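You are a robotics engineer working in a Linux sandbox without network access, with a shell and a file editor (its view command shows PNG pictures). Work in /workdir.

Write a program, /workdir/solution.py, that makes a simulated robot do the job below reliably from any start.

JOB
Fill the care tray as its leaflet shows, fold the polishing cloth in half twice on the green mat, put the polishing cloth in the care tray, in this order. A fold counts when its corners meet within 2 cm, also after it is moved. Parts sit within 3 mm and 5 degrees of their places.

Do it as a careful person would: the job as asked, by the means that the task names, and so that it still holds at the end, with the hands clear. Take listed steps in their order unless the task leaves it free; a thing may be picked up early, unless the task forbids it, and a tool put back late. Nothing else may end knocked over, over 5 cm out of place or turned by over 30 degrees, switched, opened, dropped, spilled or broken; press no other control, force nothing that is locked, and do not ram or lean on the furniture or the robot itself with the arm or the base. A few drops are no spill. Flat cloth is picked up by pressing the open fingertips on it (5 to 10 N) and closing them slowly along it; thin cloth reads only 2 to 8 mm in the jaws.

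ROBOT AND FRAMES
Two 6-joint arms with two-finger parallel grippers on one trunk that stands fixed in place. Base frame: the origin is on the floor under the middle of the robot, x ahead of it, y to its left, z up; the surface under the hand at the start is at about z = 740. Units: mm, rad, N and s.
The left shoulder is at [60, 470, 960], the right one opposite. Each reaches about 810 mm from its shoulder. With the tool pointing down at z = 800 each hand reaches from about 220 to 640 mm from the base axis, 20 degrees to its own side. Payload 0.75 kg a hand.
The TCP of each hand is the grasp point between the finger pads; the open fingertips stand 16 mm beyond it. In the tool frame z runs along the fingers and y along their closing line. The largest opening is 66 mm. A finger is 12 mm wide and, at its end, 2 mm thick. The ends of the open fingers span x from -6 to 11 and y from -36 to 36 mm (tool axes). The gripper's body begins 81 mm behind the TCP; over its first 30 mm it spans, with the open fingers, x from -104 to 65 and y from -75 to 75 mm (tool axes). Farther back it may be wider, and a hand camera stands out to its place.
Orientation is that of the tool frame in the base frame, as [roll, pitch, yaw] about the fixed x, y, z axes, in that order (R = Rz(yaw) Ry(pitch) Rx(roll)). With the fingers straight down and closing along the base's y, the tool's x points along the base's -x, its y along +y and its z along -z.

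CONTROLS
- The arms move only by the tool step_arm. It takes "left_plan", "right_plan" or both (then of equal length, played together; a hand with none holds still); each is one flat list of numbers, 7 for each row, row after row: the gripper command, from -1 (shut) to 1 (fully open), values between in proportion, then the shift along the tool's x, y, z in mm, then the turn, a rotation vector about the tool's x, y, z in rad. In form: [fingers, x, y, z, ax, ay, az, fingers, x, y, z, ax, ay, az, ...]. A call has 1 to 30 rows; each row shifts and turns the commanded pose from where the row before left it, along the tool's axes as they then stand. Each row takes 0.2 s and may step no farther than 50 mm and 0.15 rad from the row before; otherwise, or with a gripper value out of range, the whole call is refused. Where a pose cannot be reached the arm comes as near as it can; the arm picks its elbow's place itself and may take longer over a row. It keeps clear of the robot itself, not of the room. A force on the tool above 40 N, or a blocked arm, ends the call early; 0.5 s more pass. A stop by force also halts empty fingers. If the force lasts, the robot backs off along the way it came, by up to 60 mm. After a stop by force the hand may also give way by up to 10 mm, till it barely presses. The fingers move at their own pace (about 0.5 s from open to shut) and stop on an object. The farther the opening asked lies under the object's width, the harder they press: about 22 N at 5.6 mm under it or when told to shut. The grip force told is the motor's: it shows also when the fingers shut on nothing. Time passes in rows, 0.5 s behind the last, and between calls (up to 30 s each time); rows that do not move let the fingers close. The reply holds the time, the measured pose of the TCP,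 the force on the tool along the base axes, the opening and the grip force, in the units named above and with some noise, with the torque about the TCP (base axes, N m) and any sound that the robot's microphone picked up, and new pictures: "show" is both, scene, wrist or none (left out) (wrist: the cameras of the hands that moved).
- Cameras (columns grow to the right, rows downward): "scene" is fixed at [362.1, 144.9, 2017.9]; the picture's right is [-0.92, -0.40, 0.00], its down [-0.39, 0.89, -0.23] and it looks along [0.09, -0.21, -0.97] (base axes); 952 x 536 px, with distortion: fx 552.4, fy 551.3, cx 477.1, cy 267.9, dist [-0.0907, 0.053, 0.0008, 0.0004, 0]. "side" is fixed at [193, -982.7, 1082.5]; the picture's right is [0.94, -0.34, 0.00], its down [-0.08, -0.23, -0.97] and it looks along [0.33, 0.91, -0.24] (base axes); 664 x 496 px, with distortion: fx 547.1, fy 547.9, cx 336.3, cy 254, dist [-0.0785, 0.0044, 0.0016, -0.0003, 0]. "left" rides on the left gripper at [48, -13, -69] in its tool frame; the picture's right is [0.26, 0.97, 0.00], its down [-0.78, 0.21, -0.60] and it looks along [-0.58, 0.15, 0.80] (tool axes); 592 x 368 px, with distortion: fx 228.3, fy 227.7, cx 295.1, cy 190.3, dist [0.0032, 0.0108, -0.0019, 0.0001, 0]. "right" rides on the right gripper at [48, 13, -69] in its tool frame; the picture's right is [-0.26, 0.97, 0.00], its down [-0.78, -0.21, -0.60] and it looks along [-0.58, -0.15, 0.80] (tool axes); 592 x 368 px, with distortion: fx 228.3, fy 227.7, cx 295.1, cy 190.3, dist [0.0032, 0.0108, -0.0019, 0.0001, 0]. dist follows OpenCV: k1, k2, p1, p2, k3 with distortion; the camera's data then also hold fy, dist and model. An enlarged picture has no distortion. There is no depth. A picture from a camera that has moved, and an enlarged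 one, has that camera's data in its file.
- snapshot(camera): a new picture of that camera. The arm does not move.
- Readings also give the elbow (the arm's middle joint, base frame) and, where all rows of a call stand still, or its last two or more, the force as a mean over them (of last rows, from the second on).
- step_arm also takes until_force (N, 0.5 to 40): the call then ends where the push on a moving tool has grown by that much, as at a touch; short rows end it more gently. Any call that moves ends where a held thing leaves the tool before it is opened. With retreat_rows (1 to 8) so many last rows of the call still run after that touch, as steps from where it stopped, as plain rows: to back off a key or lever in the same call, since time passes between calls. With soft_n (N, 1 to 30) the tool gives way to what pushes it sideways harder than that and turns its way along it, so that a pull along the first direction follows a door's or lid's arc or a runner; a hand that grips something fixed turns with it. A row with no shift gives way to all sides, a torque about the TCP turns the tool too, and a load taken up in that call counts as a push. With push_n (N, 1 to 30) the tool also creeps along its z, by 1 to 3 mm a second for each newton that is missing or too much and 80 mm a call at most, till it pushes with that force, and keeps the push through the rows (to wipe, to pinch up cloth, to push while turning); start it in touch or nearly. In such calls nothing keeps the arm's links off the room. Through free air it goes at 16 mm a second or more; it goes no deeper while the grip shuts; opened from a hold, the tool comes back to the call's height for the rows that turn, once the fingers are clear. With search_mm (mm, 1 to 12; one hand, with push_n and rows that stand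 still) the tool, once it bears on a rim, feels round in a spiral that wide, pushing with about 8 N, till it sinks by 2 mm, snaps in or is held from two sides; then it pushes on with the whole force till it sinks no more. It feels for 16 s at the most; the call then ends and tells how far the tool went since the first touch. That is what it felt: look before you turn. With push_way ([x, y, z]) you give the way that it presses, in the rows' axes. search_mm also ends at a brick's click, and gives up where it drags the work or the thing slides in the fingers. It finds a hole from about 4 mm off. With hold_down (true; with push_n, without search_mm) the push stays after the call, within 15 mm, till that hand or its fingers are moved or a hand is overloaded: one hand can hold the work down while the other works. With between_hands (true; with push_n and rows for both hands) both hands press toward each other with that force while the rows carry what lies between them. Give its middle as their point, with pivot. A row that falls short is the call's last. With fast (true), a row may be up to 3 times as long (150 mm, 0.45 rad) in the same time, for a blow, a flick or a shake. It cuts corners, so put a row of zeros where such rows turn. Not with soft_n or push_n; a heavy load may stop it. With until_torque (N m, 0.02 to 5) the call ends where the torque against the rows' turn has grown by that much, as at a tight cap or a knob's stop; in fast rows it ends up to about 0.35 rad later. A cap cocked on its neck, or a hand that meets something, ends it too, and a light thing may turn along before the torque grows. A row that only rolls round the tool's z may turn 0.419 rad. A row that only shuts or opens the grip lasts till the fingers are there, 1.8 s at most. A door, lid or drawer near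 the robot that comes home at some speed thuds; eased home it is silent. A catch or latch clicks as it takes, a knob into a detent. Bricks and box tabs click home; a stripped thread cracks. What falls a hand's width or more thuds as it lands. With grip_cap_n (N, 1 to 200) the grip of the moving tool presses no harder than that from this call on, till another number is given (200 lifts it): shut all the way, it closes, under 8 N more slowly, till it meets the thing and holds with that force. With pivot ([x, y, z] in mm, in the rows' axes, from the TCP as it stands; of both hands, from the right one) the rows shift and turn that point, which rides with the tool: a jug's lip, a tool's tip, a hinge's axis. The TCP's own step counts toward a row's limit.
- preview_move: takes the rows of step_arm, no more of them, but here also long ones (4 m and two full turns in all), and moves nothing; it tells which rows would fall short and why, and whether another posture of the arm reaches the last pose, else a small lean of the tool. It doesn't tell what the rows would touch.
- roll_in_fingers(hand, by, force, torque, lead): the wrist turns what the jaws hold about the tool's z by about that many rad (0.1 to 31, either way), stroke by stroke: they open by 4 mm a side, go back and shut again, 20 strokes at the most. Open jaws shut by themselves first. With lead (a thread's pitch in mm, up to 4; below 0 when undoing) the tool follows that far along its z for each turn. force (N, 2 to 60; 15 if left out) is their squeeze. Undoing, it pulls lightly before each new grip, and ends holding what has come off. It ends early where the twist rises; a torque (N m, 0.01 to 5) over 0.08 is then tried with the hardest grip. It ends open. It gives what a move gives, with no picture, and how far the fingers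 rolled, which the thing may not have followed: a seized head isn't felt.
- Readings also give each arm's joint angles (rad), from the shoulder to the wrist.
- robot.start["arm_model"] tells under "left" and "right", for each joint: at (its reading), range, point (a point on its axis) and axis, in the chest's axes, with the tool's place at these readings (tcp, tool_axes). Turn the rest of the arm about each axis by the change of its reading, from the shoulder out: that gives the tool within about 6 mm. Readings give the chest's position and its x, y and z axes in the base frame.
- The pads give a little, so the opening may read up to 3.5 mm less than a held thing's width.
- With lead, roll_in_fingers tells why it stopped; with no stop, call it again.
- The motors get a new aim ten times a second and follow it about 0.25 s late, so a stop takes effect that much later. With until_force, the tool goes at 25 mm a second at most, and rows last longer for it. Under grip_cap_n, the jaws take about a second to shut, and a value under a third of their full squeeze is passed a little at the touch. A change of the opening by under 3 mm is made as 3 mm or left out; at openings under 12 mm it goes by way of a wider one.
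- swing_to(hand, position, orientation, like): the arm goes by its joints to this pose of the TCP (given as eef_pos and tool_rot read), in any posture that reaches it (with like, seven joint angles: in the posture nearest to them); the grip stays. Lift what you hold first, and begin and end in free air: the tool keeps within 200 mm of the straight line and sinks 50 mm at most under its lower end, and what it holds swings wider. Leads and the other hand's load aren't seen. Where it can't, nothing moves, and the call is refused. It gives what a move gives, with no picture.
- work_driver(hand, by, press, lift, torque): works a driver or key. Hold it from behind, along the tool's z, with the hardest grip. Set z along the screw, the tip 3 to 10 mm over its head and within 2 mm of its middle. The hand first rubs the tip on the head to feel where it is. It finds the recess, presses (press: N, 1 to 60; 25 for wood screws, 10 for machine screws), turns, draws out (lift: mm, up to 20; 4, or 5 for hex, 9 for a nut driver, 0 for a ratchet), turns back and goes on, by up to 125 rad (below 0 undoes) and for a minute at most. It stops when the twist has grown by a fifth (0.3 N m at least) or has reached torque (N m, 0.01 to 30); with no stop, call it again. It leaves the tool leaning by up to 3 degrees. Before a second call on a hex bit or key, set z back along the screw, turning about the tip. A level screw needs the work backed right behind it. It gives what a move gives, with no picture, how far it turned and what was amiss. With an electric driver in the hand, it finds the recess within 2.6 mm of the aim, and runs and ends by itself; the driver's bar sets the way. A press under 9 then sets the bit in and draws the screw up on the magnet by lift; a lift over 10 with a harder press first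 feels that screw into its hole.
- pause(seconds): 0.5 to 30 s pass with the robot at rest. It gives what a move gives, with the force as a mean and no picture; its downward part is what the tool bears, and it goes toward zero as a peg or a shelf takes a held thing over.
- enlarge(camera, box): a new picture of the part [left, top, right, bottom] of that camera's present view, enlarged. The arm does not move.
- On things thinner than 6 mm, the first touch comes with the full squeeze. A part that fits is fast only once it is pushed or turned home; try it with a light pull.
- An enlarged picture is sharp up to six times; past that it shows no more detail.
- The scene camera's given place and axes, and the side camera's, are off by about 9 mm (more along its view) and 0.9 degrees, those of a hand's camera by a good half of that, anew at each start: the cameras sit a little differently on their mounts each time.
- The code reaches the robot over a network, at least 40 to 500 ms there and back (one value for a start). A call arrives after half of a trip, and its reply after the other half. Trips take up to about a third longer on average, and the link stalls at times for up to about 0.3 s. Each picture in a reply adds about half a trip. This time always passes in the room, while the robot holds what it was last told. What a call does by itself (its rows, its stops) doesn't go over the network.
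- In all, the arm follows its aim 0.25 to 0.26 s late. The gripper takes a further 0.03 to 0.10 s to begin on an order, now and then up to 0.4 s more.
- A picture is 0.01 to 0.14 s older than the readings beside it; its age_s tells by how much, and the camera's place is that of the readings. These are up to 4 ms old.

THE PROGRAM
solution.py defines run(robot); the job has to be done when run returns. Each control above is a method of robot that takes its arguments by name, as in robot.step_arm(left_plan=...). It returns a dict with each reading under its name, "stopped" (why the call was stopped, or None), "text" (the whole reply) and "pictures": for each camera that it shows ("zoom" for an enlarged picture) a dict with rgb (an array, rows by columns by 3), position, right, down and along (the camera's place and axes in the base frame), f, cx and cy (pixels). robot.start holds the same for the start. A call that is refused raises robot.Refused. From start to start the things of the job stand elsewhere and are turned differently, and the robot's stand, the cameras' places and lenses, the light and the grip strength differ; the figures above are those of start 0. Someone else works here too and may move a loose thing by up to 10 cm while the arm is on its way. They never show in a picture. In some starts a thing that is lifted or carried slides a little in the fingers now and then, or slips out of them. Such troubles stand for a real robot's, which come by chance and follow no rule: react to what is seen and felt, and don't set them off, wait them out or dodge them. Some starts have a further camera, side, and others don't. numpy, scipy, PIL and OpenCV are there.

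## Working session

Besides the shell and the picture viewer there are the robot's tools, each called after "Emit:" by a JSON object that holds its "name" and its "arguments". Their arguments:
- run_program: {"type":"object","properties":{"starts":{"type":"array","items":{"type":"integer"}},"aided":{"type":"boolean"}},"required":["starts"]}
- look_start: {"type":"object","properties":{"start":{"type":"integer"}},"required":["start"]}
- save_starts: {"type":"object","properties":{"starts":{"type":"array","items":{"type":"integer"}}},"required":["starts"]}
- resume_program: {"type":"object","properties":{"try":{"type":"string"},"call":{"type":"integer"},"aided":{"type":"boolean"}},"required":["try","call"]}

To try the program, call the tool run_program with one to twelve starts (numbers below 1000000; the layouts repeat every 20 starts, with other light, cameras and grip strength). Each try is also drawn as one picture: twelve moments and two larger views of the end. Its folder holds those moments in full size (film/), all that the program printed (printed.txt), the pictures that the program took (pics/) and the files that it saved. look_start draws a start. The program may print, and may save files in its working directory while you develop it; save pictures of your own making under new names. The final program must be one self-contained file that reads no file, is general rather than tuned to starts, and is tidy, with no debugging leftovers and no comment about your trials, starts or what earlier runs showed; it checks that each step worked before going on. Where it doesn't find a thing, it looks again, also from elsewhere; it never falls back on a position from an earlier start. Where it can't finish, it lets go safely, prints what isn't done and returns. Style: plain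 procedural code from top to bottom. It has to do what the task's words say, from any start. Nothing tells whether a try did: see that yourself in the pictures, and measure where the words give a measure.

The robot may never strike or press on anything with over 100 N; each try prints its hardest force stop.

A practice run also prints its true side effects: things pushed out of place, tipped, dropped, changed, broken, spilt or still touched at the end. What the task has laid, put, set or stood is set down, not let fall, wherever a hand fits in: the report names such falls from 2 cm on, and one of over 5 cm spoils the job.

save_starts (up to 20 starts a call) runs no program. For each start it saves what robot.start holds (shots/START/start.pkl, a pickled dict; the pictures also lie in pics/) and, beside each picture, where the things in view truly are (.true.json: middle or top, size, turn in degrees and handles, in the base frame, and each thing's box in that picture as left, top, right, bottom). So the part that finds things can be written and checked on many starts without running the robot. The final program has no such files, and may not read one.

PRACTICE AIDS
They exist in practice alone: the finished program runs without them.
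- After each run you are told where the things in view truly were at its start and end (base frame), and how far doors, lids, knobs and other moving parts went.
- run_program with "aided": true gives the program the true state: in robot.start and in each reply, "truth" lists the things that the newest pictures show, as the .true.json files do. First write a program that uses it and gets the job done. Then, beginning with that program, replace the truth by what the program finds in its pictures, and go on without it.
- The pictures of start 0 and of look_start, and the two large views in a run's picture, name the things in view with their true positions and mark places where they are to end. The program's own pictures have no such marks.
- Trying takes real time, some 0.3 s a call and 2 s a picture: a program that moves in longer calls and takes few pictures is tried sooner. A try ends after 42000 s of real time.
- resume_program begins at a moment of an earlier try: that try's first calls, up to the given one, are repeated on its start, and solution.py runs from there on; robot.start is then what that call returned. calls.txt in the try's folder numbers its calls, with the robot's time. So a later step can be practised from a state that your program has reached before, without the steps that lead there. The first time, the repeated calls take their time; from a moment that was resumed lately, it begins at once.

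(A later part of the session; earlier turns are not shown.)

View /workdir/v/a.png

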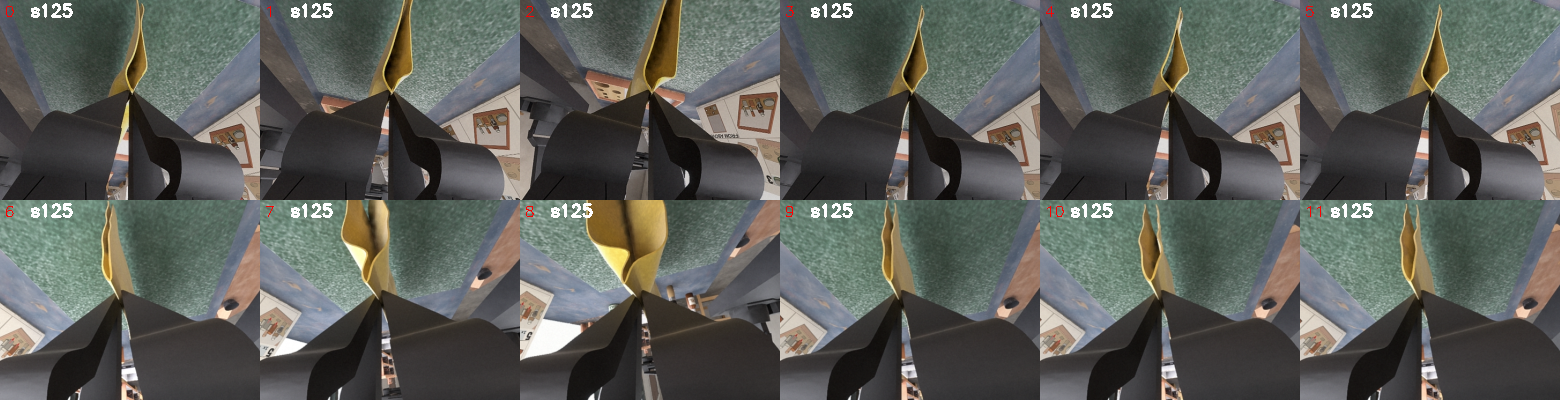

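View /workdir/v/b.png

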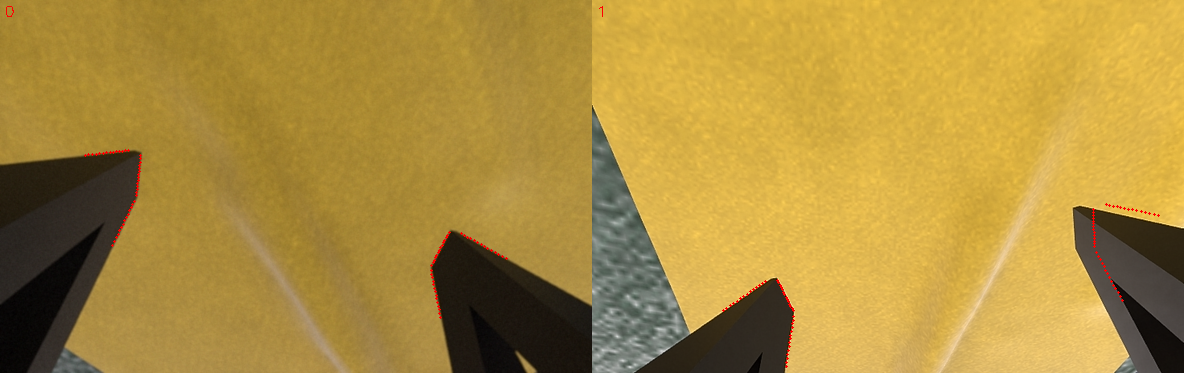

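```bash
cd /workdir && ls && wc -l s*.py devhook.py && cat s0_head.py s1_arm.py
```

```text
__pycache__
a1.py
a2.py
a3.py
a4.py
a5.py
a6.py
a7.py
build.sh
c1.py
c10.py
c11.py
c2.py
c3.py
c4.py
c5.py
c6.py
c7.py
c8.py
c9.py
cx.py
d1.py
d10.py
d11.py
d12.py
d13.py
d14.py
d15.py
d16.py
d17.py
d18.py
d19.py
d2.py
d20.py
d21.py
d22.py
d23.py
d24.py
d25.py
d26.py
d3.py
d4.py
d5.py
d6.py
d7.py
d8.py
d9.py
dd.py
devhook.py
dv.py
e1.py
e2.py
e3.py
exp_common.py
ff.py
last.sh
montage.py
nn.sh
old_drag.txt
old_s6_055.txt
old_s6_058.txt
old_s6_062.txt
old_s6_068.txt
old_s6_069_drape.txt
old_s6_073.txt
p1.py
p2.py
p3.py
pics
q1.py
q10.py
q11.py
q12.py
q13.py
q14.py
q2.py
q3.py
q4.py
q5.py
q6.py
q7.py
q8.py
q9.py
replay.py
rr.sh
runs
s0_head.py
s1_arm.py
s2_eye.py
s3_survey.py
s4_parts_eye.py
s5_parts.py
s6_cloth.py
shots
side.sh
solution.py
start0
sv.sh
t1.py
t2.py
t3.py
t4.py
v
zz.sh
   144 s0_head.py
   214 s1_arm.py
   291 s2_eye.py
   134 s3_survey.py
   202 s4_parts_eye.py
   452 s5_parts.py
   295 s6_cloth.py
  1858 solution.py
   111 devhook.py
  3701 total
"""Fill the care tray, fold the polishing cloth twice and lay it in the tray.

Lengths are in mm. A pose is a 4 x 4 matrix in the base frame. A hand's pose is that of its
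tip frame: the tool's axes, with the origin midway between the two fingertips.
"""
import re
from types import SimpleNamespace

import cv2
import numpy as np
from scipy import ndimage
from scipy.spatial.transform import Rotation

HANDS = ("left", "right")
SIDE = {"left": 1, "right": -1}
UP = np.array([0.0, 0.0, 1.0])
ANY_TURN = np.radians(np.arange(0, 360, 15))

# The robot.
TIP = np.array([3.8, 0.0, 16.0])            # the tip frame's origin, from the TCP
OPEN = 66.0
TRUNK_FRONT = 186.0                         # a wrist has to stay ahead of this
HAND_BODY = [((-30, 30), (-75, 75), (-97, -108)), ((38, 66), (-32, 32), (-76, -100)), ((-110, -30), (-40, 40), (-112, -123))]
MOVING_JOINTS = [0, 1, 3, 4, 5, 6]
FRICTION = np.radians([0.14, 0.05, 0.42, 0.18, 0.22, 0.18])     # how far a joint trails its aim,
LOAD_FRICTION = np.radians([0.0, 0.48, 0.0, 0.0, 0.0, 0.0])     # how much more for a lever of 300 mm,
DROOP = np.radians([0.0, 0.62, 0.53, 0.4, 0.4, 0.0])            # and its sag for that lever

# The bench. Heights count from the bench top, places in the tray from the tray's middle.
BENCH_Z = 740.0
MAT_HALF, MAT_TOP, CLOTH_TOP = (175.0, 180.0), 2.0, 3.6
TRAY_HALF, TRAY_TOP, TRAY_FLOOR, TRAY_WALL = (165.0, 106.0), 30.0, 4.0, 6.0
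INSERT_TOP, INSERT_END, HOLE_DEPTH = 22.0, -48.0, 16.0
BAY_MIDDLE = (56.0, 0.0)
CLEARANCE = 0.7
PINCH_INSET = 22.0                          # how far inside its side edges the flat cloth is pinched
LAYER = 0.7                                 # the thickness of a layer of cloth under a fingertip
SCOOP_DEPTH, SCOOP_OPENING = 38.0, 52.0     # how far inside its edge the cloth is pinned for a scoop, and the opening for that
NEAREST_CREASE = 322.0                      # the first crease lies at least that far ahead of the robot
FIRST_FOLD = [(10, 155, 0, 0), (0, 125, 10, 0), (-60, 75, 26, 0), (-110, 30, 32, 0), (-145, 12, 32, 0), (-145, 12, 32, 4), (-150, 130, 0, -10)]

# The parts, in the leaflet's order. Round ones are stacks of (colour, from height, to height,
# lower radius, upper radius); the sticks are boxes. "hole" is the place shown on the leaflet,
# "width" what goes into that hole, and "grips" the heights at which the fingertips may hold.
PARTS = {
    "polish tin": dict(hole=(-121, 66), width=50, height=36, grips=(31,), stack=[
        ("green", 0, 26, 25, 25), ("grey", 26, 35, 25.5, 25.5), ("white", 35, 35.1, 25.5, 25.5)]),
    "wax brush": dict(hole=(-136, 4), width=24, height=82, grips=(34, 50), stack=[
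        ("wood", 0, 30, 10.8, 12), ("wood", 30, 44, 12, 11), ("grey", 44, 56, 11, 11),
        ("black", 56, 76, 10, 13.3), ("black", 76, 82, 13.3, 10.5)]),
    "oil bottle": dict(hole=(-73, 20), width=32, height=88.4, grips=(42, 54), stack=[
        ("amber", 0, 3, 14.5, 16), ("amber", 3, 60, 16, 16), ("amber", 60, 72, 16, 9.5),
        ("white", 72, 87.4, 9.7, 9.7), ("white", 87.4, 88.4, 9.7, 8.7)]),
    "beech pen": dict(hole=(-69, -35), width=16, height=96, grips=(48, 74), stack=[
        ("labelled", 0, 62, 8, 8), ("beech", 62, 94.5, 8.5, 8.5), ("beech", 94.5, 96, 8.5, 7.6)]),
    "white pen": dict(hole=(-69, -80), width=16, height=96, grips=(48, 74), stack=[
        ("labelled", 0, 62, 8, 8), ("white", 62, 94.5, 8.5, 8.5), ("white", 94.5, 96, 8.5, 7.6)]),
    "beech stick": dict(hole=(-124, -36), box=(8, 12), width=24, height=60, grips=(40, 51), colour="beech"),
    "white stick": dict(hole=(-124, -80), box=(8, 12), width=24, height=60, grips=(40, 51), colour="white"),
}
STAND = dict(box=(20, 60), height=22, colour="wood")

# Colours as (brightness, red over green, blue over green) in logs, against the mat, and their spread.
COLOURS = {
    "white": ((0.38, 0.24, 0.07), (0.2, 0.05, 0.06)), "beech": ((0.16, 0.56, -0.19), (0.26, 0.085, 0.08)),
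    "amber": ((-0.25, 0.64, -0.25), (0.2, 0.11, 0.18)), "wood": ((0.1, 0.4, -0.17), (0.26, 0.045, 0.06)),
    "black": ((-0.36, 0.32, 0.05), (0.25, 0.05, 0.06)), "green": ((-0.28, -0.11, -0.05), (0.18, 0.1, 0.07)),
}

# Where the unknowns lie in the vector that the pictures refine.
MAT, TRAY, SCENE = slice(0, 4), slice(4, 7), slice(7, 13)
ARM = {"left": slice(13, 37), "right": slice(37, 61)}
UNKNOWNS = 61
SLACK_SPREAD = np.r_[[0.5] * 3, np.radians([0.12] * 3)]


class Stuck(Exception):
    """The job cannot go on."""


class Setback(Exception):
    """A step did not work: lift the hands, look again and repeat it."""


# ---------------------------------------------------------------- geometry

def turn(vector):
    return cv2.Rodrigues(np.asarray(vector, float))[0]


def turn_of(matrix):
    return Rotation.from_matrix(matrix).as_rotvec()


def frame(place, axes=None):
    pose = np.eye(4)
    pose[:3, 3] = place
    if axes is not None:
        pose[:3, :3] = axes
    return pose


def carry(pose, points):
    return np.asarray(points, float) @ pose[:3, :3].T + pose[:3, 3]


def shifted(pose, shift):
    return frame(pose[:3, 3] + shift, pose[:3, :3])


def nudged(pose, twist):
    return frame(pose[:3, 3] + twist[:3], turn(twist[3:]) @ pose[:3, :3])


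def difference(pose, start):
    return np.r_[pose[:3, 3] - start[:3, 3], turn_of(pose[:3, :3] @ start[:3, :3].T)]


def heading(angle):
    return np.array([np.cos(angle), np.sin(angle), 0.0])


def bearing(vector):
    return np.arctan2(vector[1], vector[0])


def wrap(angle, period=2 * np.pi):
    return (angle + period / 2) % period - period / 2


def unit(vectors):
    return vectors / (np.linalg.norm(vectors, axis=-1, keepdims=True) + 1e-12)


def squared_up(matrix):
    u, _, v = np.linalg.svd(matrix)
    return u @ v


def hand_axes(yaw, lean=0.0, side_lean=0.0):
    """Fingers down, the camera looking toward yaw; a lean swings the fingertips that way."""
    return turn(UP * yaw) @ turn([side_lean, 0, 0]) @ turn([0, -lean, 0]) @ np.diag([-1.0, 1.0, -1.0])


# ---------------------------------------------------------------- the arms

def make_arm(start, hand):
    model = start["arm_model"][hand]
    chest = frame(start["chest position"], squared_up(np.array(start["chest axes"]).T))
    tool = chest @ frame(model["tcp"], squared_up(np.array(model["tool_axes"]).T))
    points = carry(chest, model["point"])[MOVING_JOINTS]
    return SimpleNamespace(
        at=np.array(model["at"])[MOVING_JOINTS], limits=np.array(model["range"])[MOVING_JOINTS],
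        points=points, axes=unit(np.array(model["axis"])[MOVING_JOINTS] @ chest[:3, :3].T),
        tip=tool @ frame(TIP), shoulder=points[1], lead=np.zeros(6), gap=OPEN, lens=None, last_look=None,
        holds=None, held=None, load=0.0)


def chain(arm, joints):
    """The tip's pose at these joint angles, with each joint's point and axis."""
    pose, points, axes = np.eye(4), [], []
    for point, axis, angle in zip(arm.points, arm.axes, joints - arm.at):
        points.append(carry(pose, point))
        axes.append(pose[:3, :3] @ axis)
        rotation = turn(axis * angle)
        pose = pose @ frame(point - rotation @ point, rotation)
    return pose @ arm.tip, np.array(points), np.array(axes)


def joint_twists(pose, points, axes):
    return np.vstack([np.cross(axes, pose[:3, 3] - points).T, axes.T])


def levers(pose, points, axes):
    """The lever of the weight about each joint, in units of 300 mm."""
    weights = np.array([points[4]] * 3 + [pose[:3, 3]] * 3)
    return (np.cross(weights - points, -UP) * axes).sum(1) / 300


def solve_joints(arm, goal, joints, true_pose=None):
    scale = np.array([1, 1, 1, 200, 200, 200.0])
    for _ in range(25):
        pose, points, axes = chain(arm, joints)
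        error = difference(goal, true_pose(joints) if true_pose else pose) * scale
        if np.abs(error).max() < 0.01:
            break
        twists = joint_twists(pose, points, axes) * scale[:, None]
        step = np.linalg.solve(twists.T @ twists + 25 * np.eye(6), twists.T @ error)
        joints = joints + step * min(1, 0.4 / np.abs(step).max())
    return joints


def read_pose(w, hand):
    axes = Rotation.from_euler("xyz", w.reading[hand + "_tool_rot"]).as_matrix()
    return frame(w.reading[hand + "_eef_pos"], axes) @ frame(TIP)


def read_joints(w, hand):
    return solve_joints(w.arms[hand], read_pose(w, hand), np.array(w.reading[hand + "_joint angles"])[MOVING_JOINTS])


def true_pose(w, hand, joints=None):
    """Where the tip really is at these readings, by the errors that the pictures have shown."""
    arm, errors = w.arms[hand], w.state[ARM[hand]]
    joints = read_joints(w, hand) if joints is None else joints
    bend = np.r_[0, errors[6:8], 0, errors[8], 0] * levers(*chain(arm, joints))
    pose = shifted(chain(arm, joints + errors[:6] + bend)[0], errors[9:12])
    return nudged(pose @ nudged(np.eye(4), errors[12:18]), errors[18:24])


def error_twists(w, hand, joints):
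    """How the tip's true pose changes with each of that arm's errors."""
    pose, points, axes = chain(w.arms[hand], joints)
    twists = joint_twists(pose, points, axes)
    bends = (twists * levers(pose, points, axes))[:, [1, 2, 4]]
    return np.hstack([twists, bends, np.eye(6)[:, :3], np.kron(np.eye(2), pose[:3, :3]), np.eye(6)])


def reach_to_spare(w, hand, pose, twisted=False):
    """How far the arm is from being stretched out at this pose; -1 if its wrist could not take it.

    The forearm may roll by more than a right angle only if `twisted` allows it."""
    arm = w.arms[hand]
    upper, fore, tool = np.linalg.norm(np.diff(np.vstack([arm.points[[1, 2, 4]], arm.tip[:3, 3]]), axis=0), axis=1)
    to_wrist = pose[:3, 3] - tool * pose[:3, 2] - arm.shoulder
    span, out = np.linalg.norm(to_wrist), heading(bearing(to_wrist))
    if not 190 < span < upper + fore or to_wrist @ out < 150 or to_wrist[0] + arm.shoulder[0] < TRUNK_FRONT:
        return -1
    slope = np.arcsin(to_wrist[2] / span) - np.arccos((span ** 2 + fore ** 2 - upper ** 2) / (2 * span * fore))
    forearm = out * np.cos(slope) + UP * np.sin(slope)
    hinge, bend = unit(np.cross(forearm, pose[:3, 2])), np.arccos(forearm @ pose[:3, 2])
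    least_bend, least_hinge = (0.2, -0.9) if twisted else (0.3, 0)
    fits = least_bend < bend < 1.9 and hinge @ np.cross(UP, out) > least_hinge and hinge @ pose[:3, 1] > -0.88
    return upper + fore - span if fits else -1


def within_reach(w, hand, pose):
    return reach_to_spare(w, hand, pose) > 12


def call(w, control, **arguments):
    reply = getattr(w.robot, control)(**arguments)
    if "left_eef_pos" in reply:
        w.reading = reply
    return reply


def aim_of(arm, joints, lead):
    """The TCP pose to ask for so that the soft joints come to rest at these angles."""
    return chain(arm, joints + lead - DROOP * levers(*chain(arm, joints)))[0] @ frame(-TIP)


def friction(arm, joints):
    return FRICTION + LOAD_FRICTION * np.abs(levers(*chain(arm, joints)))


def joints_for(w, hand, pose, near):
    return solve_joints(w.arms[hand], pose, near, lambda angles: true_pose(w, hand, angles))


def plan_rows(w, hand, poses, gaps, presses):
    """Rows that lead the tip through these true poses; for each, the joints' aim and their run one way.

    In free air each joint is aimed ahead by its friction. A pressing hand would only skid from that."""
    arm, joints, rows, states = w.arms[hand], read_joints(w, hand), [], []
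    lead, run = arm.lead, np.zeros(6)
    aim = aim_of(arm, joints, lead)
    for pose, gap in zip(poses, gaps):
        following = joints_for(w, hand, pose, joints)
        change, band = following - joints, friction(arm, following)
        lead = lead if presses else np.clip(lead + 3 * change, -band, band)
        run = np.where(run * change < 0, change, run + change)
        step = np.linalg.inv(aim) @ aim_of(arm, following, lead)
        shift, rotation = step[:3, 3], turn_of(step[:3, :3])
        share = min(1, 49 / (np.linalg.norm(shift) + 1e-9), 0.148 / (np.linalg.norm(rotation) + 1e-9))
        rows += [float(value) for value in (2 * gap / OPEN - 1, *(shift * share), *(rotation * share))]
        aim, joints = aim @ frame(shift * share, turn(rotation * share)), following
        states.append((joints + lead, run, float(gap)))
    return rows, states


def note_lead(w, hand, aimed, run):
    """A joint that has been running trails its aim by its friction; one that stuck, by what is read."""
    joints = read_joints(w, hand)
    band = friction(w.arms[hand], joints)
    stuck = np.clip(aimed - joints, -1.5 * band, 1.5 * band)
    w.arms[hand].lead = np.where(np.abs(run) > 0.7 * band + np.radians(0.3), np.sign(run) * band, stuck)


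def check_grip(w, hand):
    arm = w.arms[hand]
    if w.reading[hand + "_finger_gap"] < 0.4 * arm.load:
        name, arm.holds, arm.load = arm.holds, None, 0.0
        if name:
            w.parts[name] = frame([*(true_pose(w, hand) @ arm.held)[:2, 3], bench_z(w)])
        raise Setback(f"the {name or 'cloth'} slipped out of the {hand} hand")


def play(w, tracks, gaps=None, **options):
    """Move through the poses of each hand's track, one a row. Returns whether a touch ended the move.

    A call that presses begins with a few still rows, in which the push builds up."""
    count, done, presses = len(next(iter(tracks.values()))), 0, "push_n" in options
    gaps = {hand: np.broadcast_to((gaps or {}).get(hand, w.arms[hand].gap), count) for hand in tracks}
    while done < count:
        size = count - done if count - done <= 30 else min(30, (count - done + 1) // 2)
        rows = ([done] * 4 * presses + list(range(done, done + size)))[:30]
        plans = {hand: plan_rows(w, hand, [tracks[hand][k] for k in rows], gaps[hand][rows], presses) for hand in tracks}
        reply = call(w, "step_arm", show="none", **{hand + "_plan": plans[hand][0] for hand in plans}, **options)
        stopped, short = reply["stopped"], re.search(r"out of reach.*?row (\d+)", reply["text"])
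        row = re.search(r"row (\d+)", stopped or "") or short
        if short: note('   !! short', len(w.robot.log), reply['text'][short.start():][:140])
        last = int(np.clip(int(row[1]) if row else len(rows), 1, len(rows))) - 1
        for hand, (_, states) in plans.items():
            aimed, run, w.arms[hand].gap = states[last]
            note_lead(w, hand, aimed, run)
        for hand in tracks:
            check_grip(w, hand)
        if stopped and "left the tool" not in stopped and not presses:
            if "until_force" in options:
                return True
            raise Setback(stopped)
        done = rows[last] + 1
        if short and done == count and any(np.linalg.norm((true_pose(w, hand) - tracks[hand][-1])[:3, 3]) > 15 for hand in tracks):
            raise Setback("a pose was out of reach")
    return False


def glide(w, paths, stride=30.0, gaps=None, **options):
    """Go along straight pieces through each hand's list of poses, easing in and out."""
    paths = {hand: [true_pose(w, hand)] + list(poses) for hand, poses in paths.items()}
    steps = {hand: [difference(b, a) for a, b in zip(poses, poses[1:])] for hand, poses in paths.items()}
    lengths = np.max([[max(np.linalg.norm(step[:3]) / stride, np.linalg.norm(step[3:]) / 0.1, 1e-6) for step in own]
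                      for own in steps.values()], axis=0)
    marks = np.r_[0, np.cumsum(lengths)]
    pace = np.ones(int(np.ceil(marks[-1])) + (2 if marks[-1] > 1.5 else 0))
    pace[[0, -1]] = 0.4
    along = np.cumsum(pace) / pace.sum() * marks[-1]
    pieces = np.clip(np.searchsorted(marks, along) - 1, 0, len(lengths) - 1)
    tracks = {hand: [nudged(paths[hand][k], steps[hand][k] * (s - marks[k]) / lengths[k]) for k, s in zip(pieces, along)]
              for hand in paths}
    return play(w, tracks, gaps, **options)


def set_gap(w, gaps, **options):
    """Take each hand's fingers through its list of openings, one a row, while the arms stand still."""
    plans = {hand + "_plan": [float(value) for gap in series for value in (2 * gap / OPEN - 1, 0, 0, 0, 0, 0, 0)]
             for hand, series in gaps.items()}
    if call(w, "step_arm", show="none", **plans, **options)["stopped"]:
        call(w, "step_arm", show="none", **{name: plan[-7:] * 3 for name, plan in plans.items()})
    for hand, series in gaps.items():
        w.arms[hand].gap, w.arms[hand].load = float(series[-1]), 0.0


def park_pose(w, hand):
    return frame(w.arms[hand].shoulder + [200, 110 * SIDE[hand], 30], hand_axes(0.0))
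```

```bash
cd /workdir && cat s2_eye.py s3_survey.py
```

```text
# ---------------------------------------------------------------- cameras

def make_view(picture, name):
    """A picture with its lens, in log colours. Its pose has the axes right, down and along."""
    axes = squared_up(np.array([picture["right"], picture["down"], picture["along"]]).T)
    rgb = np.ascontiguousarray(picture["rgb"][:, :, :3])
    log = np.log(cv2.GaussianBlur(rgb.astype(np.float32), (0, 0), 0.7) + 12)
    red, green, blue = np.moveaxis(log, -1, 0)
    return SimpleNamespace(
        name=name, told=frame(picture["position"], axes), pose=None, joints=None,
        focal=np.array([picture["f"], picture.get("fy", picture["f"])]), centre=np.array([picture["cx"], picture["cy"]]),
        dist=np.array(picture.get("dist", np.zeros(5)), float), rgb=rgb, hidden=np.zeros(rgb.shape[:2], bool),
        log=log, likeness={}, tint=np.stack([0.6 * green, red - green, blue - green], -1))


def project(view, points):
    local = (np.asarray(points, float) - view.pose[:3, 3]) @ view.pose[:3, :3]
    x, y = np.moveaxis(local[..., :2] / np.maximum(local[..., 2:], 1e-3), -1, 0)
    k1, k2, p1, p2, k3 = view.dist
    r = np.minimum(x * x + y * y, 4)
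    stretch = 1 + r * (k1 + r * (k2 + r * k3))
    bent = [x * stretch + 2 * p1 * x * y + p2 * (r + 2 * x * x), y * stretch + 2 * p2 * x * y + p1 * (r + 2 * y * y)]
    return np.stack(bent, -1) * view.focal + view.centre


def sample(image, pixels):
    """The image's values at these pixels; NaN outside it."""
    flat = np.clip(pixels, -9, 9999).astype(np.float32).reshape(-1, 2)
    padded = np.resize(flat, (len(flat) // 1000 + 1, 1000, 2))
    values = cv2.remap(image.astype(np.float32, copy=False), padded, None, cv2.INTER_LINEAR,
                       borderMode=cv2.BORDER_CONSTANT, borderValue=(np.nan,) * 4)
    return values.reshape((-1,) + image.shape[2:])[:len(flat)].reshape(pixels.shape[:-1] + image.shape[2:])


def hide(view, points, margin=2):
    """Mark the pixels that a convex body with these corners covers."""
    local = (points - view.pose[:3, 3]) @ view.pose[:3, :3]
    near, far = points[local[:, 2] < 5], points[local[:, 2] >= 5]
    if len(far) < 3:
        return
    share = (local[local[:, 2] >= 5, 2] - 5)[:, None] / (local[local[:, 2] >= 5, 2][:, None] - local[local[:, 2] < 5, 2])
    cut = (far[:, None] + share[..., None] * (near - far[:, None])).reshape(-1, 3)
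    outline = cv2.convexHull(np.clip(project(view, np.vstack([far, cut])), -2e4, 2e4).round().astype(np.int32))
    mask = cv2.fillConvexPoly(np.zeros(view.hidden.shape, np.uint8), outline, 1)
    view.hidden |= cv2.dilate(mask, np.ones((2 * margin + 1,) * 2, np.uint8)) > 0


def finger_blocks(gap):
    """The corners of the convex pieces of both fingers, in the tip frame."""
    levels = [(0, -5, 5, 0, 2), (-43, -22, 15, 4.5, 23), (-52, -26, 21, 5, 27), (-64, -30, 24, 6, 27), (-97, -25, 15, 8, 27)]
    rings = [np.array([(x, gap / 2 + y, z) for x in level[:2] for y in level[2:]]) for z, *level in levels]
    return [np.vstack(pair) * [1, side, 1] for side in (1, -1) for pair in zip(rings, rings[1:])]


def place_view(w, view):
    if view.name == "scene":
        view.pose = nudged(view.told, w.state[SCENE])
    else:
        view.pose = true_pose(w, view.name, view.joints) @ w.arms[view.name].lens


def loosen(w, hand, kept):
    """Keep only this share of the arm's passing error, which the model of its joints leaves out."""
    slack = np.arange(UNKNOWNS)[ARM[hand]][18:]
    w.state[slack] *= kept
    w.spread[slack] *= kept
    w.spread[:, slack] *= kept
    w.spread[slack, slack] += (1 - kept ** 2) * SLACK_SPREAD ** 2


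def look(w, name, around=None):
    """A new picture from that camera; enlarged on the points `around`, if given."""
    if around is None:
        view = make_view(call(w, "snapshot", camera=name)["pictures"][name], name)
    else:
        whole = w.lenses[name]
        whole.joints = None
        place_view(w, whole)
        pixels, size = project(whole, around), np.array(whole.rgb.shape[1::-1])
        half = size / 2 * np.clip((np.ptp(pixels, axis=0) / size).max(), 1 / 6, 0.9)
        middle = np.clip((pixels.min(0) + pixels.max(0)) / 2, half, size - half)
        box = [float(value) for value in np.r_[middle - half, middle + half]]
        view = make_view(call(w, "enlarge", camera=name, box=box)["pictures"]["zoom"], name)
    if name == "scene":
        place_view(w, view)
        return view
    arm, view.joints = w.arms[name], read_joints(w, name)
    pose = chain(arm, view.joints)[0]
    if arm.last_look is not None:
        travel = difference(pose, arm.last_look)
        loosen(w, name, np.exp(-np.linalg.norm(travel[:3]) / 150 - np.linalg.norm(travel[3:]) - 0.01))
    arm.last_look = pose
    place_view(w, view)
    for block in finger_blocks(w.reading[name + "_finger_gap"]):
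        hide(view, carry(view.pose @ np.linalg.inv(arm.lens), block), int(2 + view.focal[0] / 200))
    return view


# ---------------------------------------------------------------- edges
# An outline is an array of rows: a point on an edge, the way along the edge, the way inward.

def straight(start, end, inward, count):
    start, end = np.array(start, float), np.array(end, float)
    points = start + (end - start) * ((np.arange(count) + 1) / (count + 1))[:, None]
    return np.stack(np.broadcast_arrays(points, unit(end - start), np.array(inward, float)), 1)


def oblong(middle, half, count):
    corners = np.array(middle, float) + np.array([(1, 1, 0), (-1, 1, 0), (-1, -1, 0), (1, -1, 0)]) * [*half, 0]
    return np.vstack([straight(a, b, np.cross(UP, unit(b - a)), count) for a, b in zip(corners, np.roll(corners, -1, 0))])


def ring(middle, radius, count):
    outward = np.array([heading(angle) for angle in np.arange(count) * 2 * np.pi / count])
    return np.stack([middle + radius * outward, np.cross(UP, outward), -outward], 1)


def carry_outline(pose, outline):
    return outline @ pose[:3, :3].T + np.array([1, 0, 0])[:, None] * pose[:3, 3]


def find_edges(view, shade, outline, reach, least):
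    """Search across an outline for the largest rise of `shade` toward its inside.

    A shade of several channels is searched for the largest change. Returns the pixels found,
    the normals there, and which rows were found and which could be seen at all."""
    points = outline[:, 0]
    pixels = project(view, points)
    along = unit(project(view, points + 0.1 * outline[:, 1]) - pixels)
    normals = along[:, ::-1] * [-1, 1]
    normals *= np.sign(((project(view, points + 0.1 * outline[:, 2]) - pixels) * normals).sum(1))[:, None]
    width = 4 + int(min(reach, 16) / 4)
    offsets = np.arange(-int(2 * reach) - width, int(2 * reach) + width + 1) / 2
    line = pixels[:, None] + offsets[:, None] * normals[:, None]
    masked = np.where(view.hidden.reshape(view.hidden.shape + (1,) * (shade.ndim - 2)), np.float32(np.nan), shade)
    profile = sum(sample(masked, line + k * along[:, None]) for k in (-1, 0, 1)) / 3
    taps = np.arange(-width, width + 1)
    kernel = taps * np.exp(-2.0 * (taps / width) ** 2)
    rise = np.lib.stride_tricks.sliding_window_view(profile, len(kernel), axis=1) @ (kernel / kernel[taps > 0].sum())
    rise = np.nan_to_num(np.linalg.norm(rise, axis=2) if rise.ndim == 3 else rise, nan=-9)
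    rows, best = np.arange(len(points)), np.clip(rise.argmax(1), 1, rise.shape[1] - 2)
    before, peak, after = (rise[rows, best + k] for k in (-1, 0, 1))
    visible = (rise[:, rise.shape[1] // 2] > -9) & ((points - view.pose[:3, 3]) @ view.pose[:3, 2] > 20)
    found = (peak > least) & (peak >= np.maximum(before, after)) & (np.minimum(before, after) > -9)
    across = offsets[best + width] + 0.25 * (before - after) / np.minimum(before - 2 * peak + after, -1e-9) * found
    return pixels + across[:, None] * normals, normals, found, visible


def edge_slopes(view, points, normals):
    """How many pixels an edge moves across itself for each mm that its point moves."""
    pixels = project(view, points)
    return np.stack([((project(view, points + 0.1 * axis) - pixels) * normals).sum(1) for axis in np.eye(3)], 1) * 10


def twist_slopes(slopes, points, origin):
    return np.hstack([slopes, np.cross(points - origin, slopes)])


def robust_step(slopes, misses, scale, stiffness, offset):
    """One Gauss-Newton step that gives little weight to large misses, and the new stiffness."""
    weights = 1 / (1 + (misses / scale) ** 2) ** 2 / max(scale, 0.8) ** 2
    stiffer = stiffness + slopes.T @ (slopes * weights[:, None])
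    return np.linalg.solve(stiffer, slopes.T @ (weights * misses) - stiffness @ offset), stiffer


def reaches(first):
    """Search widths in pixels, shrinking from the first one."""
    return [first * 0.6 ** k for k in range(12) if first * 0.6 ** k > 3] + [3, 2]


# ---------------------------------------------------------------- calibration on mat and tray

def bench_z(w):
    return w.state[2]


def mat_pose(w):
    return frame(w.state[:3], turn(UP * w.state[3]))


def tray_pose(w):
    return frame([*w.state[4:6], bench_z(w)], turn(UP * w.state[6]))


def hole_pose(w, name):
    """The pose of that part when it sits in its hole."""
    return tray_pose(w) @ frame((*PARTS[name]["hole"], INSERT_TOP - HOLE_DEPTH))


def hole_outline(name):
    part = PARTS[name]
    middle = np.array([*part["hole"], INSERT_TOP])
    if "box" in part:
        return oblong(middle, np.add(part["box"], CLEARANCE), 6)
    return ring(middle, part["width"] / 2 + CLEARANCE, 12 + round(part["width"] / 2))


def rim_outline(eye):
    """Where the tray's red walls end, for a camera at `eye` in the tray's frame."""
    foot, top = (oblong(UP * height, TRAY_HALF, 30) for height in (0, TRAY_TOP))
    inner = oblong(UP * TRAY_TOP, np.subtract(TRAY_HALF, TRAY_WALL), 30) * [[1], [1], [-1]]
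    facing = ((eye - top[:, 0]) * top[:, 2]).sum(1) < 0
    return np.vstack([foot[facing], inner[facing], top[~facing]])


def landmark_edges(w, view, kind, reach):
    """The found edges of the mat, the tray's rim or its empty holes: points, pixels, normals, number in sight."""
    red, green, blue = np.moveaxis(view.log, -1, 0)
    if kind == "mat":
        outline = carry_outline(mat_pose(w), oblong(UP * MAT_TOP, MAT_HALF, 60))
        outline = outline[unit(view.pose[:3, 3] - outline[:, 0])[:, 2] > 0.42]
        shade = np.where(red - blue > 0.25, np.float32(np.nan), green - 0.3 * red - 0.7 * blue)
    elif kind == "rim":
        outline = carry_outline(tray_pose(w), rim_outline(carry(np.linalg.inv(tray_pose(w)), view.pose[:3, 3])))
        shade = red - green
    else:
        outline = carry_outline(tray_pose(w), np.vstack([hole_outline(name) for name in PARTS if name not in w.seated]))
        shade = -(red + green) / 2
    pixels, normals, found, visible = find_edges(view, shade, outline, reach, 0.05)
    return outline[found, 0], pixels[found], normals[found], visible.sum()


def calibrate(w, view, kinds, reach):
    """Refine the unknowns on one picture. Keeps them as they were if its edges do not fit."""
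    before, stiffness = w.state.copy(), np.linalg.inv(w.spread)
    for width in reaches(reach):
        edges = [landmark_edges(w, view, kind, width) for kind in kinds]
        local = [carry(np.linalg.inv(mat_pose(w) if kind == "mat" else tray_pose(w)), found[0])
                 for kind, found in zip(kinds, edges)]
        for scale in (width, width / 2, width / 3):
            rows, misses = [], []
            for kind, own, (_, pixels, normals, _) in zip(kinds, local, edges):
                pose = mat_pose(w) if kind == "mat" else tray_pose(w)
                points = carry(pose, own)
                slopes, row = edge_slopes(view, points, normals), np.zeros((len(points), UNKNOWNS))
                row[:, [0, 1, 2, 3] if kind == "mat" else [4, 5, 2, 6]] = \
                    twist_slopes(slopes, points, pose[:3, 3])[:, [0, 1, 2, 5]]
                if view.name == "scene":
                    row[:, SCENE] = -twist_slopes(slopes, points, view.pose[:3, 3])
                else:
                    tip = (view.pose @ np.linalg.inv(w.arms[view.name].lens))[:3, 3]
                    row[:, ARM[view.name]] = -twist_slopes(slopes, points, tip) @ error_twists(w, view.name, view.joints)
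                rows.append(row)
                misses.append(((pixels - project(view, points)) * normals).sum(1))
            misses = np.concatenate(misses)
            step, stiffer = robust_step(np.vstack(rows), misses, scale, stiffness, w.state - before)
            w.state = w.state + step
            place_view(w, view)
    good, visible = (np.abs(misses) < (1.6 if "rim" in kinds else 0.9)).sum(), sum(found[3] for found in edges)
    if good < 12 or good < 0.5 * visible:
        w.state = before
        place_view(w, view)
        return False
    w.spread = np.linalg.inv(stiffer)
    w.parts.update({name: hole_pose(w, name) for name in w.seated})
    return True


def find_lens(w, hand):
    """Find where the hand's camera sits from the open fingertips, seen against a bright ground."""
    arm, outline = w.arms[hand], []
    for side in (1, -1):
        y = w.reading[hand + "_finger_gap"] / 2
        outline += [straight((5, y * side, 0), (-5, y * side, 0), (0, 0.3 * side, -1), 14),
                    straight((5, (y + 1.8) * side, 0), (7.6, (y + 7.6) * side, -13), (-1, 0, 0), 14),
                    straight((-5, y * side, 0), (-9.8, (y + 1.4) * side, -13), (0, side, 0), 14)]
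    outline, told = np.vstack(outline), arm.lens
    view = look(w, hand, carry(true_pose(w, hand), [(x, y, 0) for x in (-22, 22) for y in (-50, 50)]))
    view.hidden[:] = False
    view.pose = told
    shade = np.exp(view.log[..., 0]) / -255
    shifts = np.mgrid[-12:13:1.5, -12:13:1.5, -12:13:1.5].reshape(3, -1).T
    inward = unit(np.cross(outline[:, 0] - told[:3, 3], outline[:, 1]))
    inward *= 1.2 * np.sign((inward * outline[:, 2]).sum(1))[:, None]
    contrast = np.nan_to_num(sample(shade, project(view, outline[:, 0] + inward - shifts[:, None]))
                             - sample(shade, project(view, outline[:, 0] - inward - shifts[:, None])))
    view.pose = shifted(told, shifts[np.minimum(contrast, 0.3).sum(1).argmax()])
    stiffness = np.diag(1 / np.r_[[5.0] * 3, np.radians([0.35] * 3)] ** 2)
    for width in reaches(9):
        pixels, normals, found, _ = find_edges(view, shade, outline, width, 0.08)
        points, pixels, normals = outline[found, 0], pixels[found], normals[found]
        for scale in (width, width / 2):
            misses = ((pixels - project(view, points)) * normals).sum(1)
            slopes = -twist_slopes(edge_slopes(view, points, normals), points, view.pose[:3, 3])
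            view.pose = nudged(view.pose, robust_step(slopes, misses, scale, stiffness, difference(view.pose, told))[0])
    if (np.abs(misses) < 1).sum() < 0.7 * len(outline):
        return False
    arm.lens = view.pose
    return True


# ---------------------------------------------------------------- finding the bench

def begin(robot):
    """Everything that the program knows: the arms, the cameras, and the unknowns with their spread."""
    start = robot.start
    w = SimpleNamespace(robot=robot, reading=start, arms={hand: make_arm(start, hand) for hand in HANDS},
                        lenses={name: make_view(start["pictures"][name], name) for name in ("scene",) + HANDS},
                        state=np.zeros(UNKNOWNS), seated=[], parts={}, casts={}, misses=[])
    arm_spread = np.r_[np.radians([1.2, 1.0, 1.0, 2.0, 2.0, 2.0, 0.4, 0.4, 0.4]), [1.5] * 6, np.radians([0.5] * 3), SLACK_SPREAD]
    w.spread = np.diag(np.r_[40, 40, 2, 0.1, 40, 40, 0.1, [8] * 3, np.radians([0.8] * 3), arm_spread, arm_spread] ** 2)
    w.state[2] = BENCH_Z
    for hand in HANDS:
        w.arms[hand].lens = np.linalg.inv(read_pose(w, hand)) @ w.lenses[hand].told
    return w


def ground_grid(middle, half, step, height):
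    """Points of a level grid: rows run along x, columns along y."""
    xs, ys = (np.arange(-half[k], half[k] + step / 2, step) + middle[k] for k in (0, 1))
    return np.stack(np.broadcast_arrays(xs[:, None], ys[None], float(height)), -1)


def colours_at(view, points):
    """Log colours at these points; NaN where they are hidden or out of the picture."""
    return sample(np.where(view.hidden[..., None], np.float32(np.nan), view.log), project(view, points))


def is_yellow(colours):
    red, green, blue = np.moveaxis(colours, -1, 0)
    return (green - blue > 0.42) & (np.abs(red - green - 0.1) < 0.2) & (green - blue > 2.2 * (red - green))


def largest_patch(mask):
    labels, count = ndimage.label(mask)
    return labels == 1 + np.bincount(labels.ravel())[1:].argmax() if count else mask


def find_mat(w, view):
    grid = ground_grid((500, 0), (400, 700), 4, bench_z(w))
    colours = colours_at(view, grid)
    red, green, blue = np.moveaxis(ndimage.uniform_filter(np.nan_to_num(colours), (3, 3, 1)), -1, 0)
    patch = 2 * green - red - blue > 0.17
    patch = largest_patch(ndimage.binary_opening(ndimage.binary_closing(patch, iterations=2), iterations=5))
    if patch.sum() * 16 < 2.8 * np.prod(MAT_HALF):
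        return False
    middle, _, angle = cv2.minAreaRect(grid[patch][:, :2].astype(np.float32))
    w.state[[0, 1, 3]] = *middle, wrap(np.radians(angle), np.pi / 2)
    found = calibrate(w, view, ["mat"], 8)
    learn_cast(w, view)
    return found


def find_tray(w, view):
    """Match the tray's red rim, tan insert and white bay."""
    step, best = 4, (0, None, None)
    grid = ground_grid((480, -250), (450, 650), step, bench_z(w) + INSERT_TOP)
    red, green, blue = np.moveaxis(np.nan_to_num(colours_at(view, grid)), -1, 0)
    seen = np.stack([red - green > 0.24, (red - blue > 0.25) & (red - green < 0.27) & (green - blue < 0.55),
                     (np.abs(red - blue) < 0.22) & (green > np.median(green[green > 0]) + 0.5)], -1).astype(np.float32)
    local = ground_grid((0, 0), (200, 200), step, 0)
    for yaw in np.radians(np.arange(-180, 180, 5)):
        x, y, _ = np.moveaxis(local @ turn(UP * yaw), -1, 0)
        inset = np.minimum(TRAY_HALF[0] - np.abs(x), TRAY_HALF[1] - np.abs(y))
        zones = np.stack([(inset > -3) & (inset < 9), (inset > 9) & (x < -50), (inset > 14) & (x > -40)], -1)
        match = cv2.matchTemplate(seen, (zones / zones.sum((0, 1))).astype(np.float32), cv2.TM_CCORR)
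        if match.max() > best[0]:
            best = match.max(), np.add(np.unravel_index(match.argmax(), match.shape), len(local) // 2), yaw
    if best[0] < 1.7:
        return False
    w.state[4:7] = *grid[tuple(best[1])][:2], best[2]
    w.spread[TRAY], w.spread[:, TRAY] = 0, 0
    return follow_tray(w, 8.0)


def follow_tray(w, doubt=3.0):
    """Fit the tray's rim in an enlarged picture, allowing for a shift of about that many mm."""
    w.spread[TRAY, TRAY] += np.diag([doubt, doubt, doubt / 130]) ** 2
    view = look(w, "scene", carry(tray_pose(w), oblong(UP * TRAY_TOP, np.add(TRAY_HALF, 25), 2)[:, 0]))
    return calibrate(w, view, ["rim"], (doubt + 3) * pixels_per_mm(view, tray_pose(w)[:3, 3]))


def go_high(w, hand, goal, height=170.0, stride=40.0):
    """Go to a pose by way of free air above the things on the bench."""
    here, level = true_pose(w, hand), bench_z(w) + height
    path = [shifted(pose, UP * (level - pose[2, 3])) for pose in (here, goal) if pose[2, 3] < level - 5]
    return glide(w, {hand: path + [goal]}, stride)


def calibrate_arm(w, hand):
    """Look at the fingertips over the cloth, then at the mat and tray from several postures."""
    side, arm = SIDE[hand], w.arms[hand]

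    def over_mat(x, y, height, yaw, lean, side_lean=0):
        axes = hand_axes(*np.radians([-side * yaw, lean, side * side_lean]))
        return frame(carry(mat_pose(w), (x, side * y, height)), axes)

    for x, y, lean in [(-80, 40, 12), (-60, 60, 22), (-110, 20, 25), (-90, 80, 30), (-100, 0, 35)]:
        if within_reach(w, hand, over_mat(x, y, 90, 35, lean)):
            go_high(w, hand, over_mat(x, y, 90, 35, lean))
            if find_lens(w, hand):
                break
    else:
        raise Stuck(f"the {hand} fingertips could not be made out")
    postures = [(-170, 90, 150, 0, 0), (-140, 40, 110, 50, 15), (-170, 110, 210, -20, 10, 10), (-110, 200, 150, 80, 0),
                (-190, 260, 170, 25, -5, -10), (-60, 300, 160, 120, -5), (-40, 200, 170, 35, 22), (-200, 330, 150, 55, 8),
                (-150, 230, 150, -15, 0), (-10, 330, 190, 75, 5, -15)]
    fitted = 0
    for posture in postures:
        if within_reach(w, hand, over_mat(*posture)):
            go_high(w, hand, over_mat(*posture), 140)
            kinds = ["mat", "holes"] if hand == "right" and fitted >= 2 else ["mat"]
            view = look(w, hand)
            fitted += calibrate(w, view, kinds, [36, 14, 8, 5][min(fitted, 3)])
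            if fitted == 2:
                learn_cast(w, view)
    if fitted < 4:
        raise Stuck(f"the {hand} camera could not make out the mat")


def survey(w):
    glide(w, {hand: [park_pose(w, hand)] for hand in HANDS}, 45, {hand: OPEN for hand in HANDS})
    for finder, thing in ((find_mat, "green mat"), (find_tray, "care tray")):
        for attempt in range(4):
            if finder(w, look(w, "scene")):
                break
            aside = np.array([-40.0, 40.0, 20.0]) * (attempt + 1)
            glide(w, {hand: [shifted(park_pose(w, hand), aside * [1, SIDE[hand], 1])] for hand in HANDS})
        else:
            raise Stuck(f"the {thing} was not found")
    for hand in HANDS:
        calibrate_arm(w, hand)
        go_high(w, hand, park_pose(w, hand))
```

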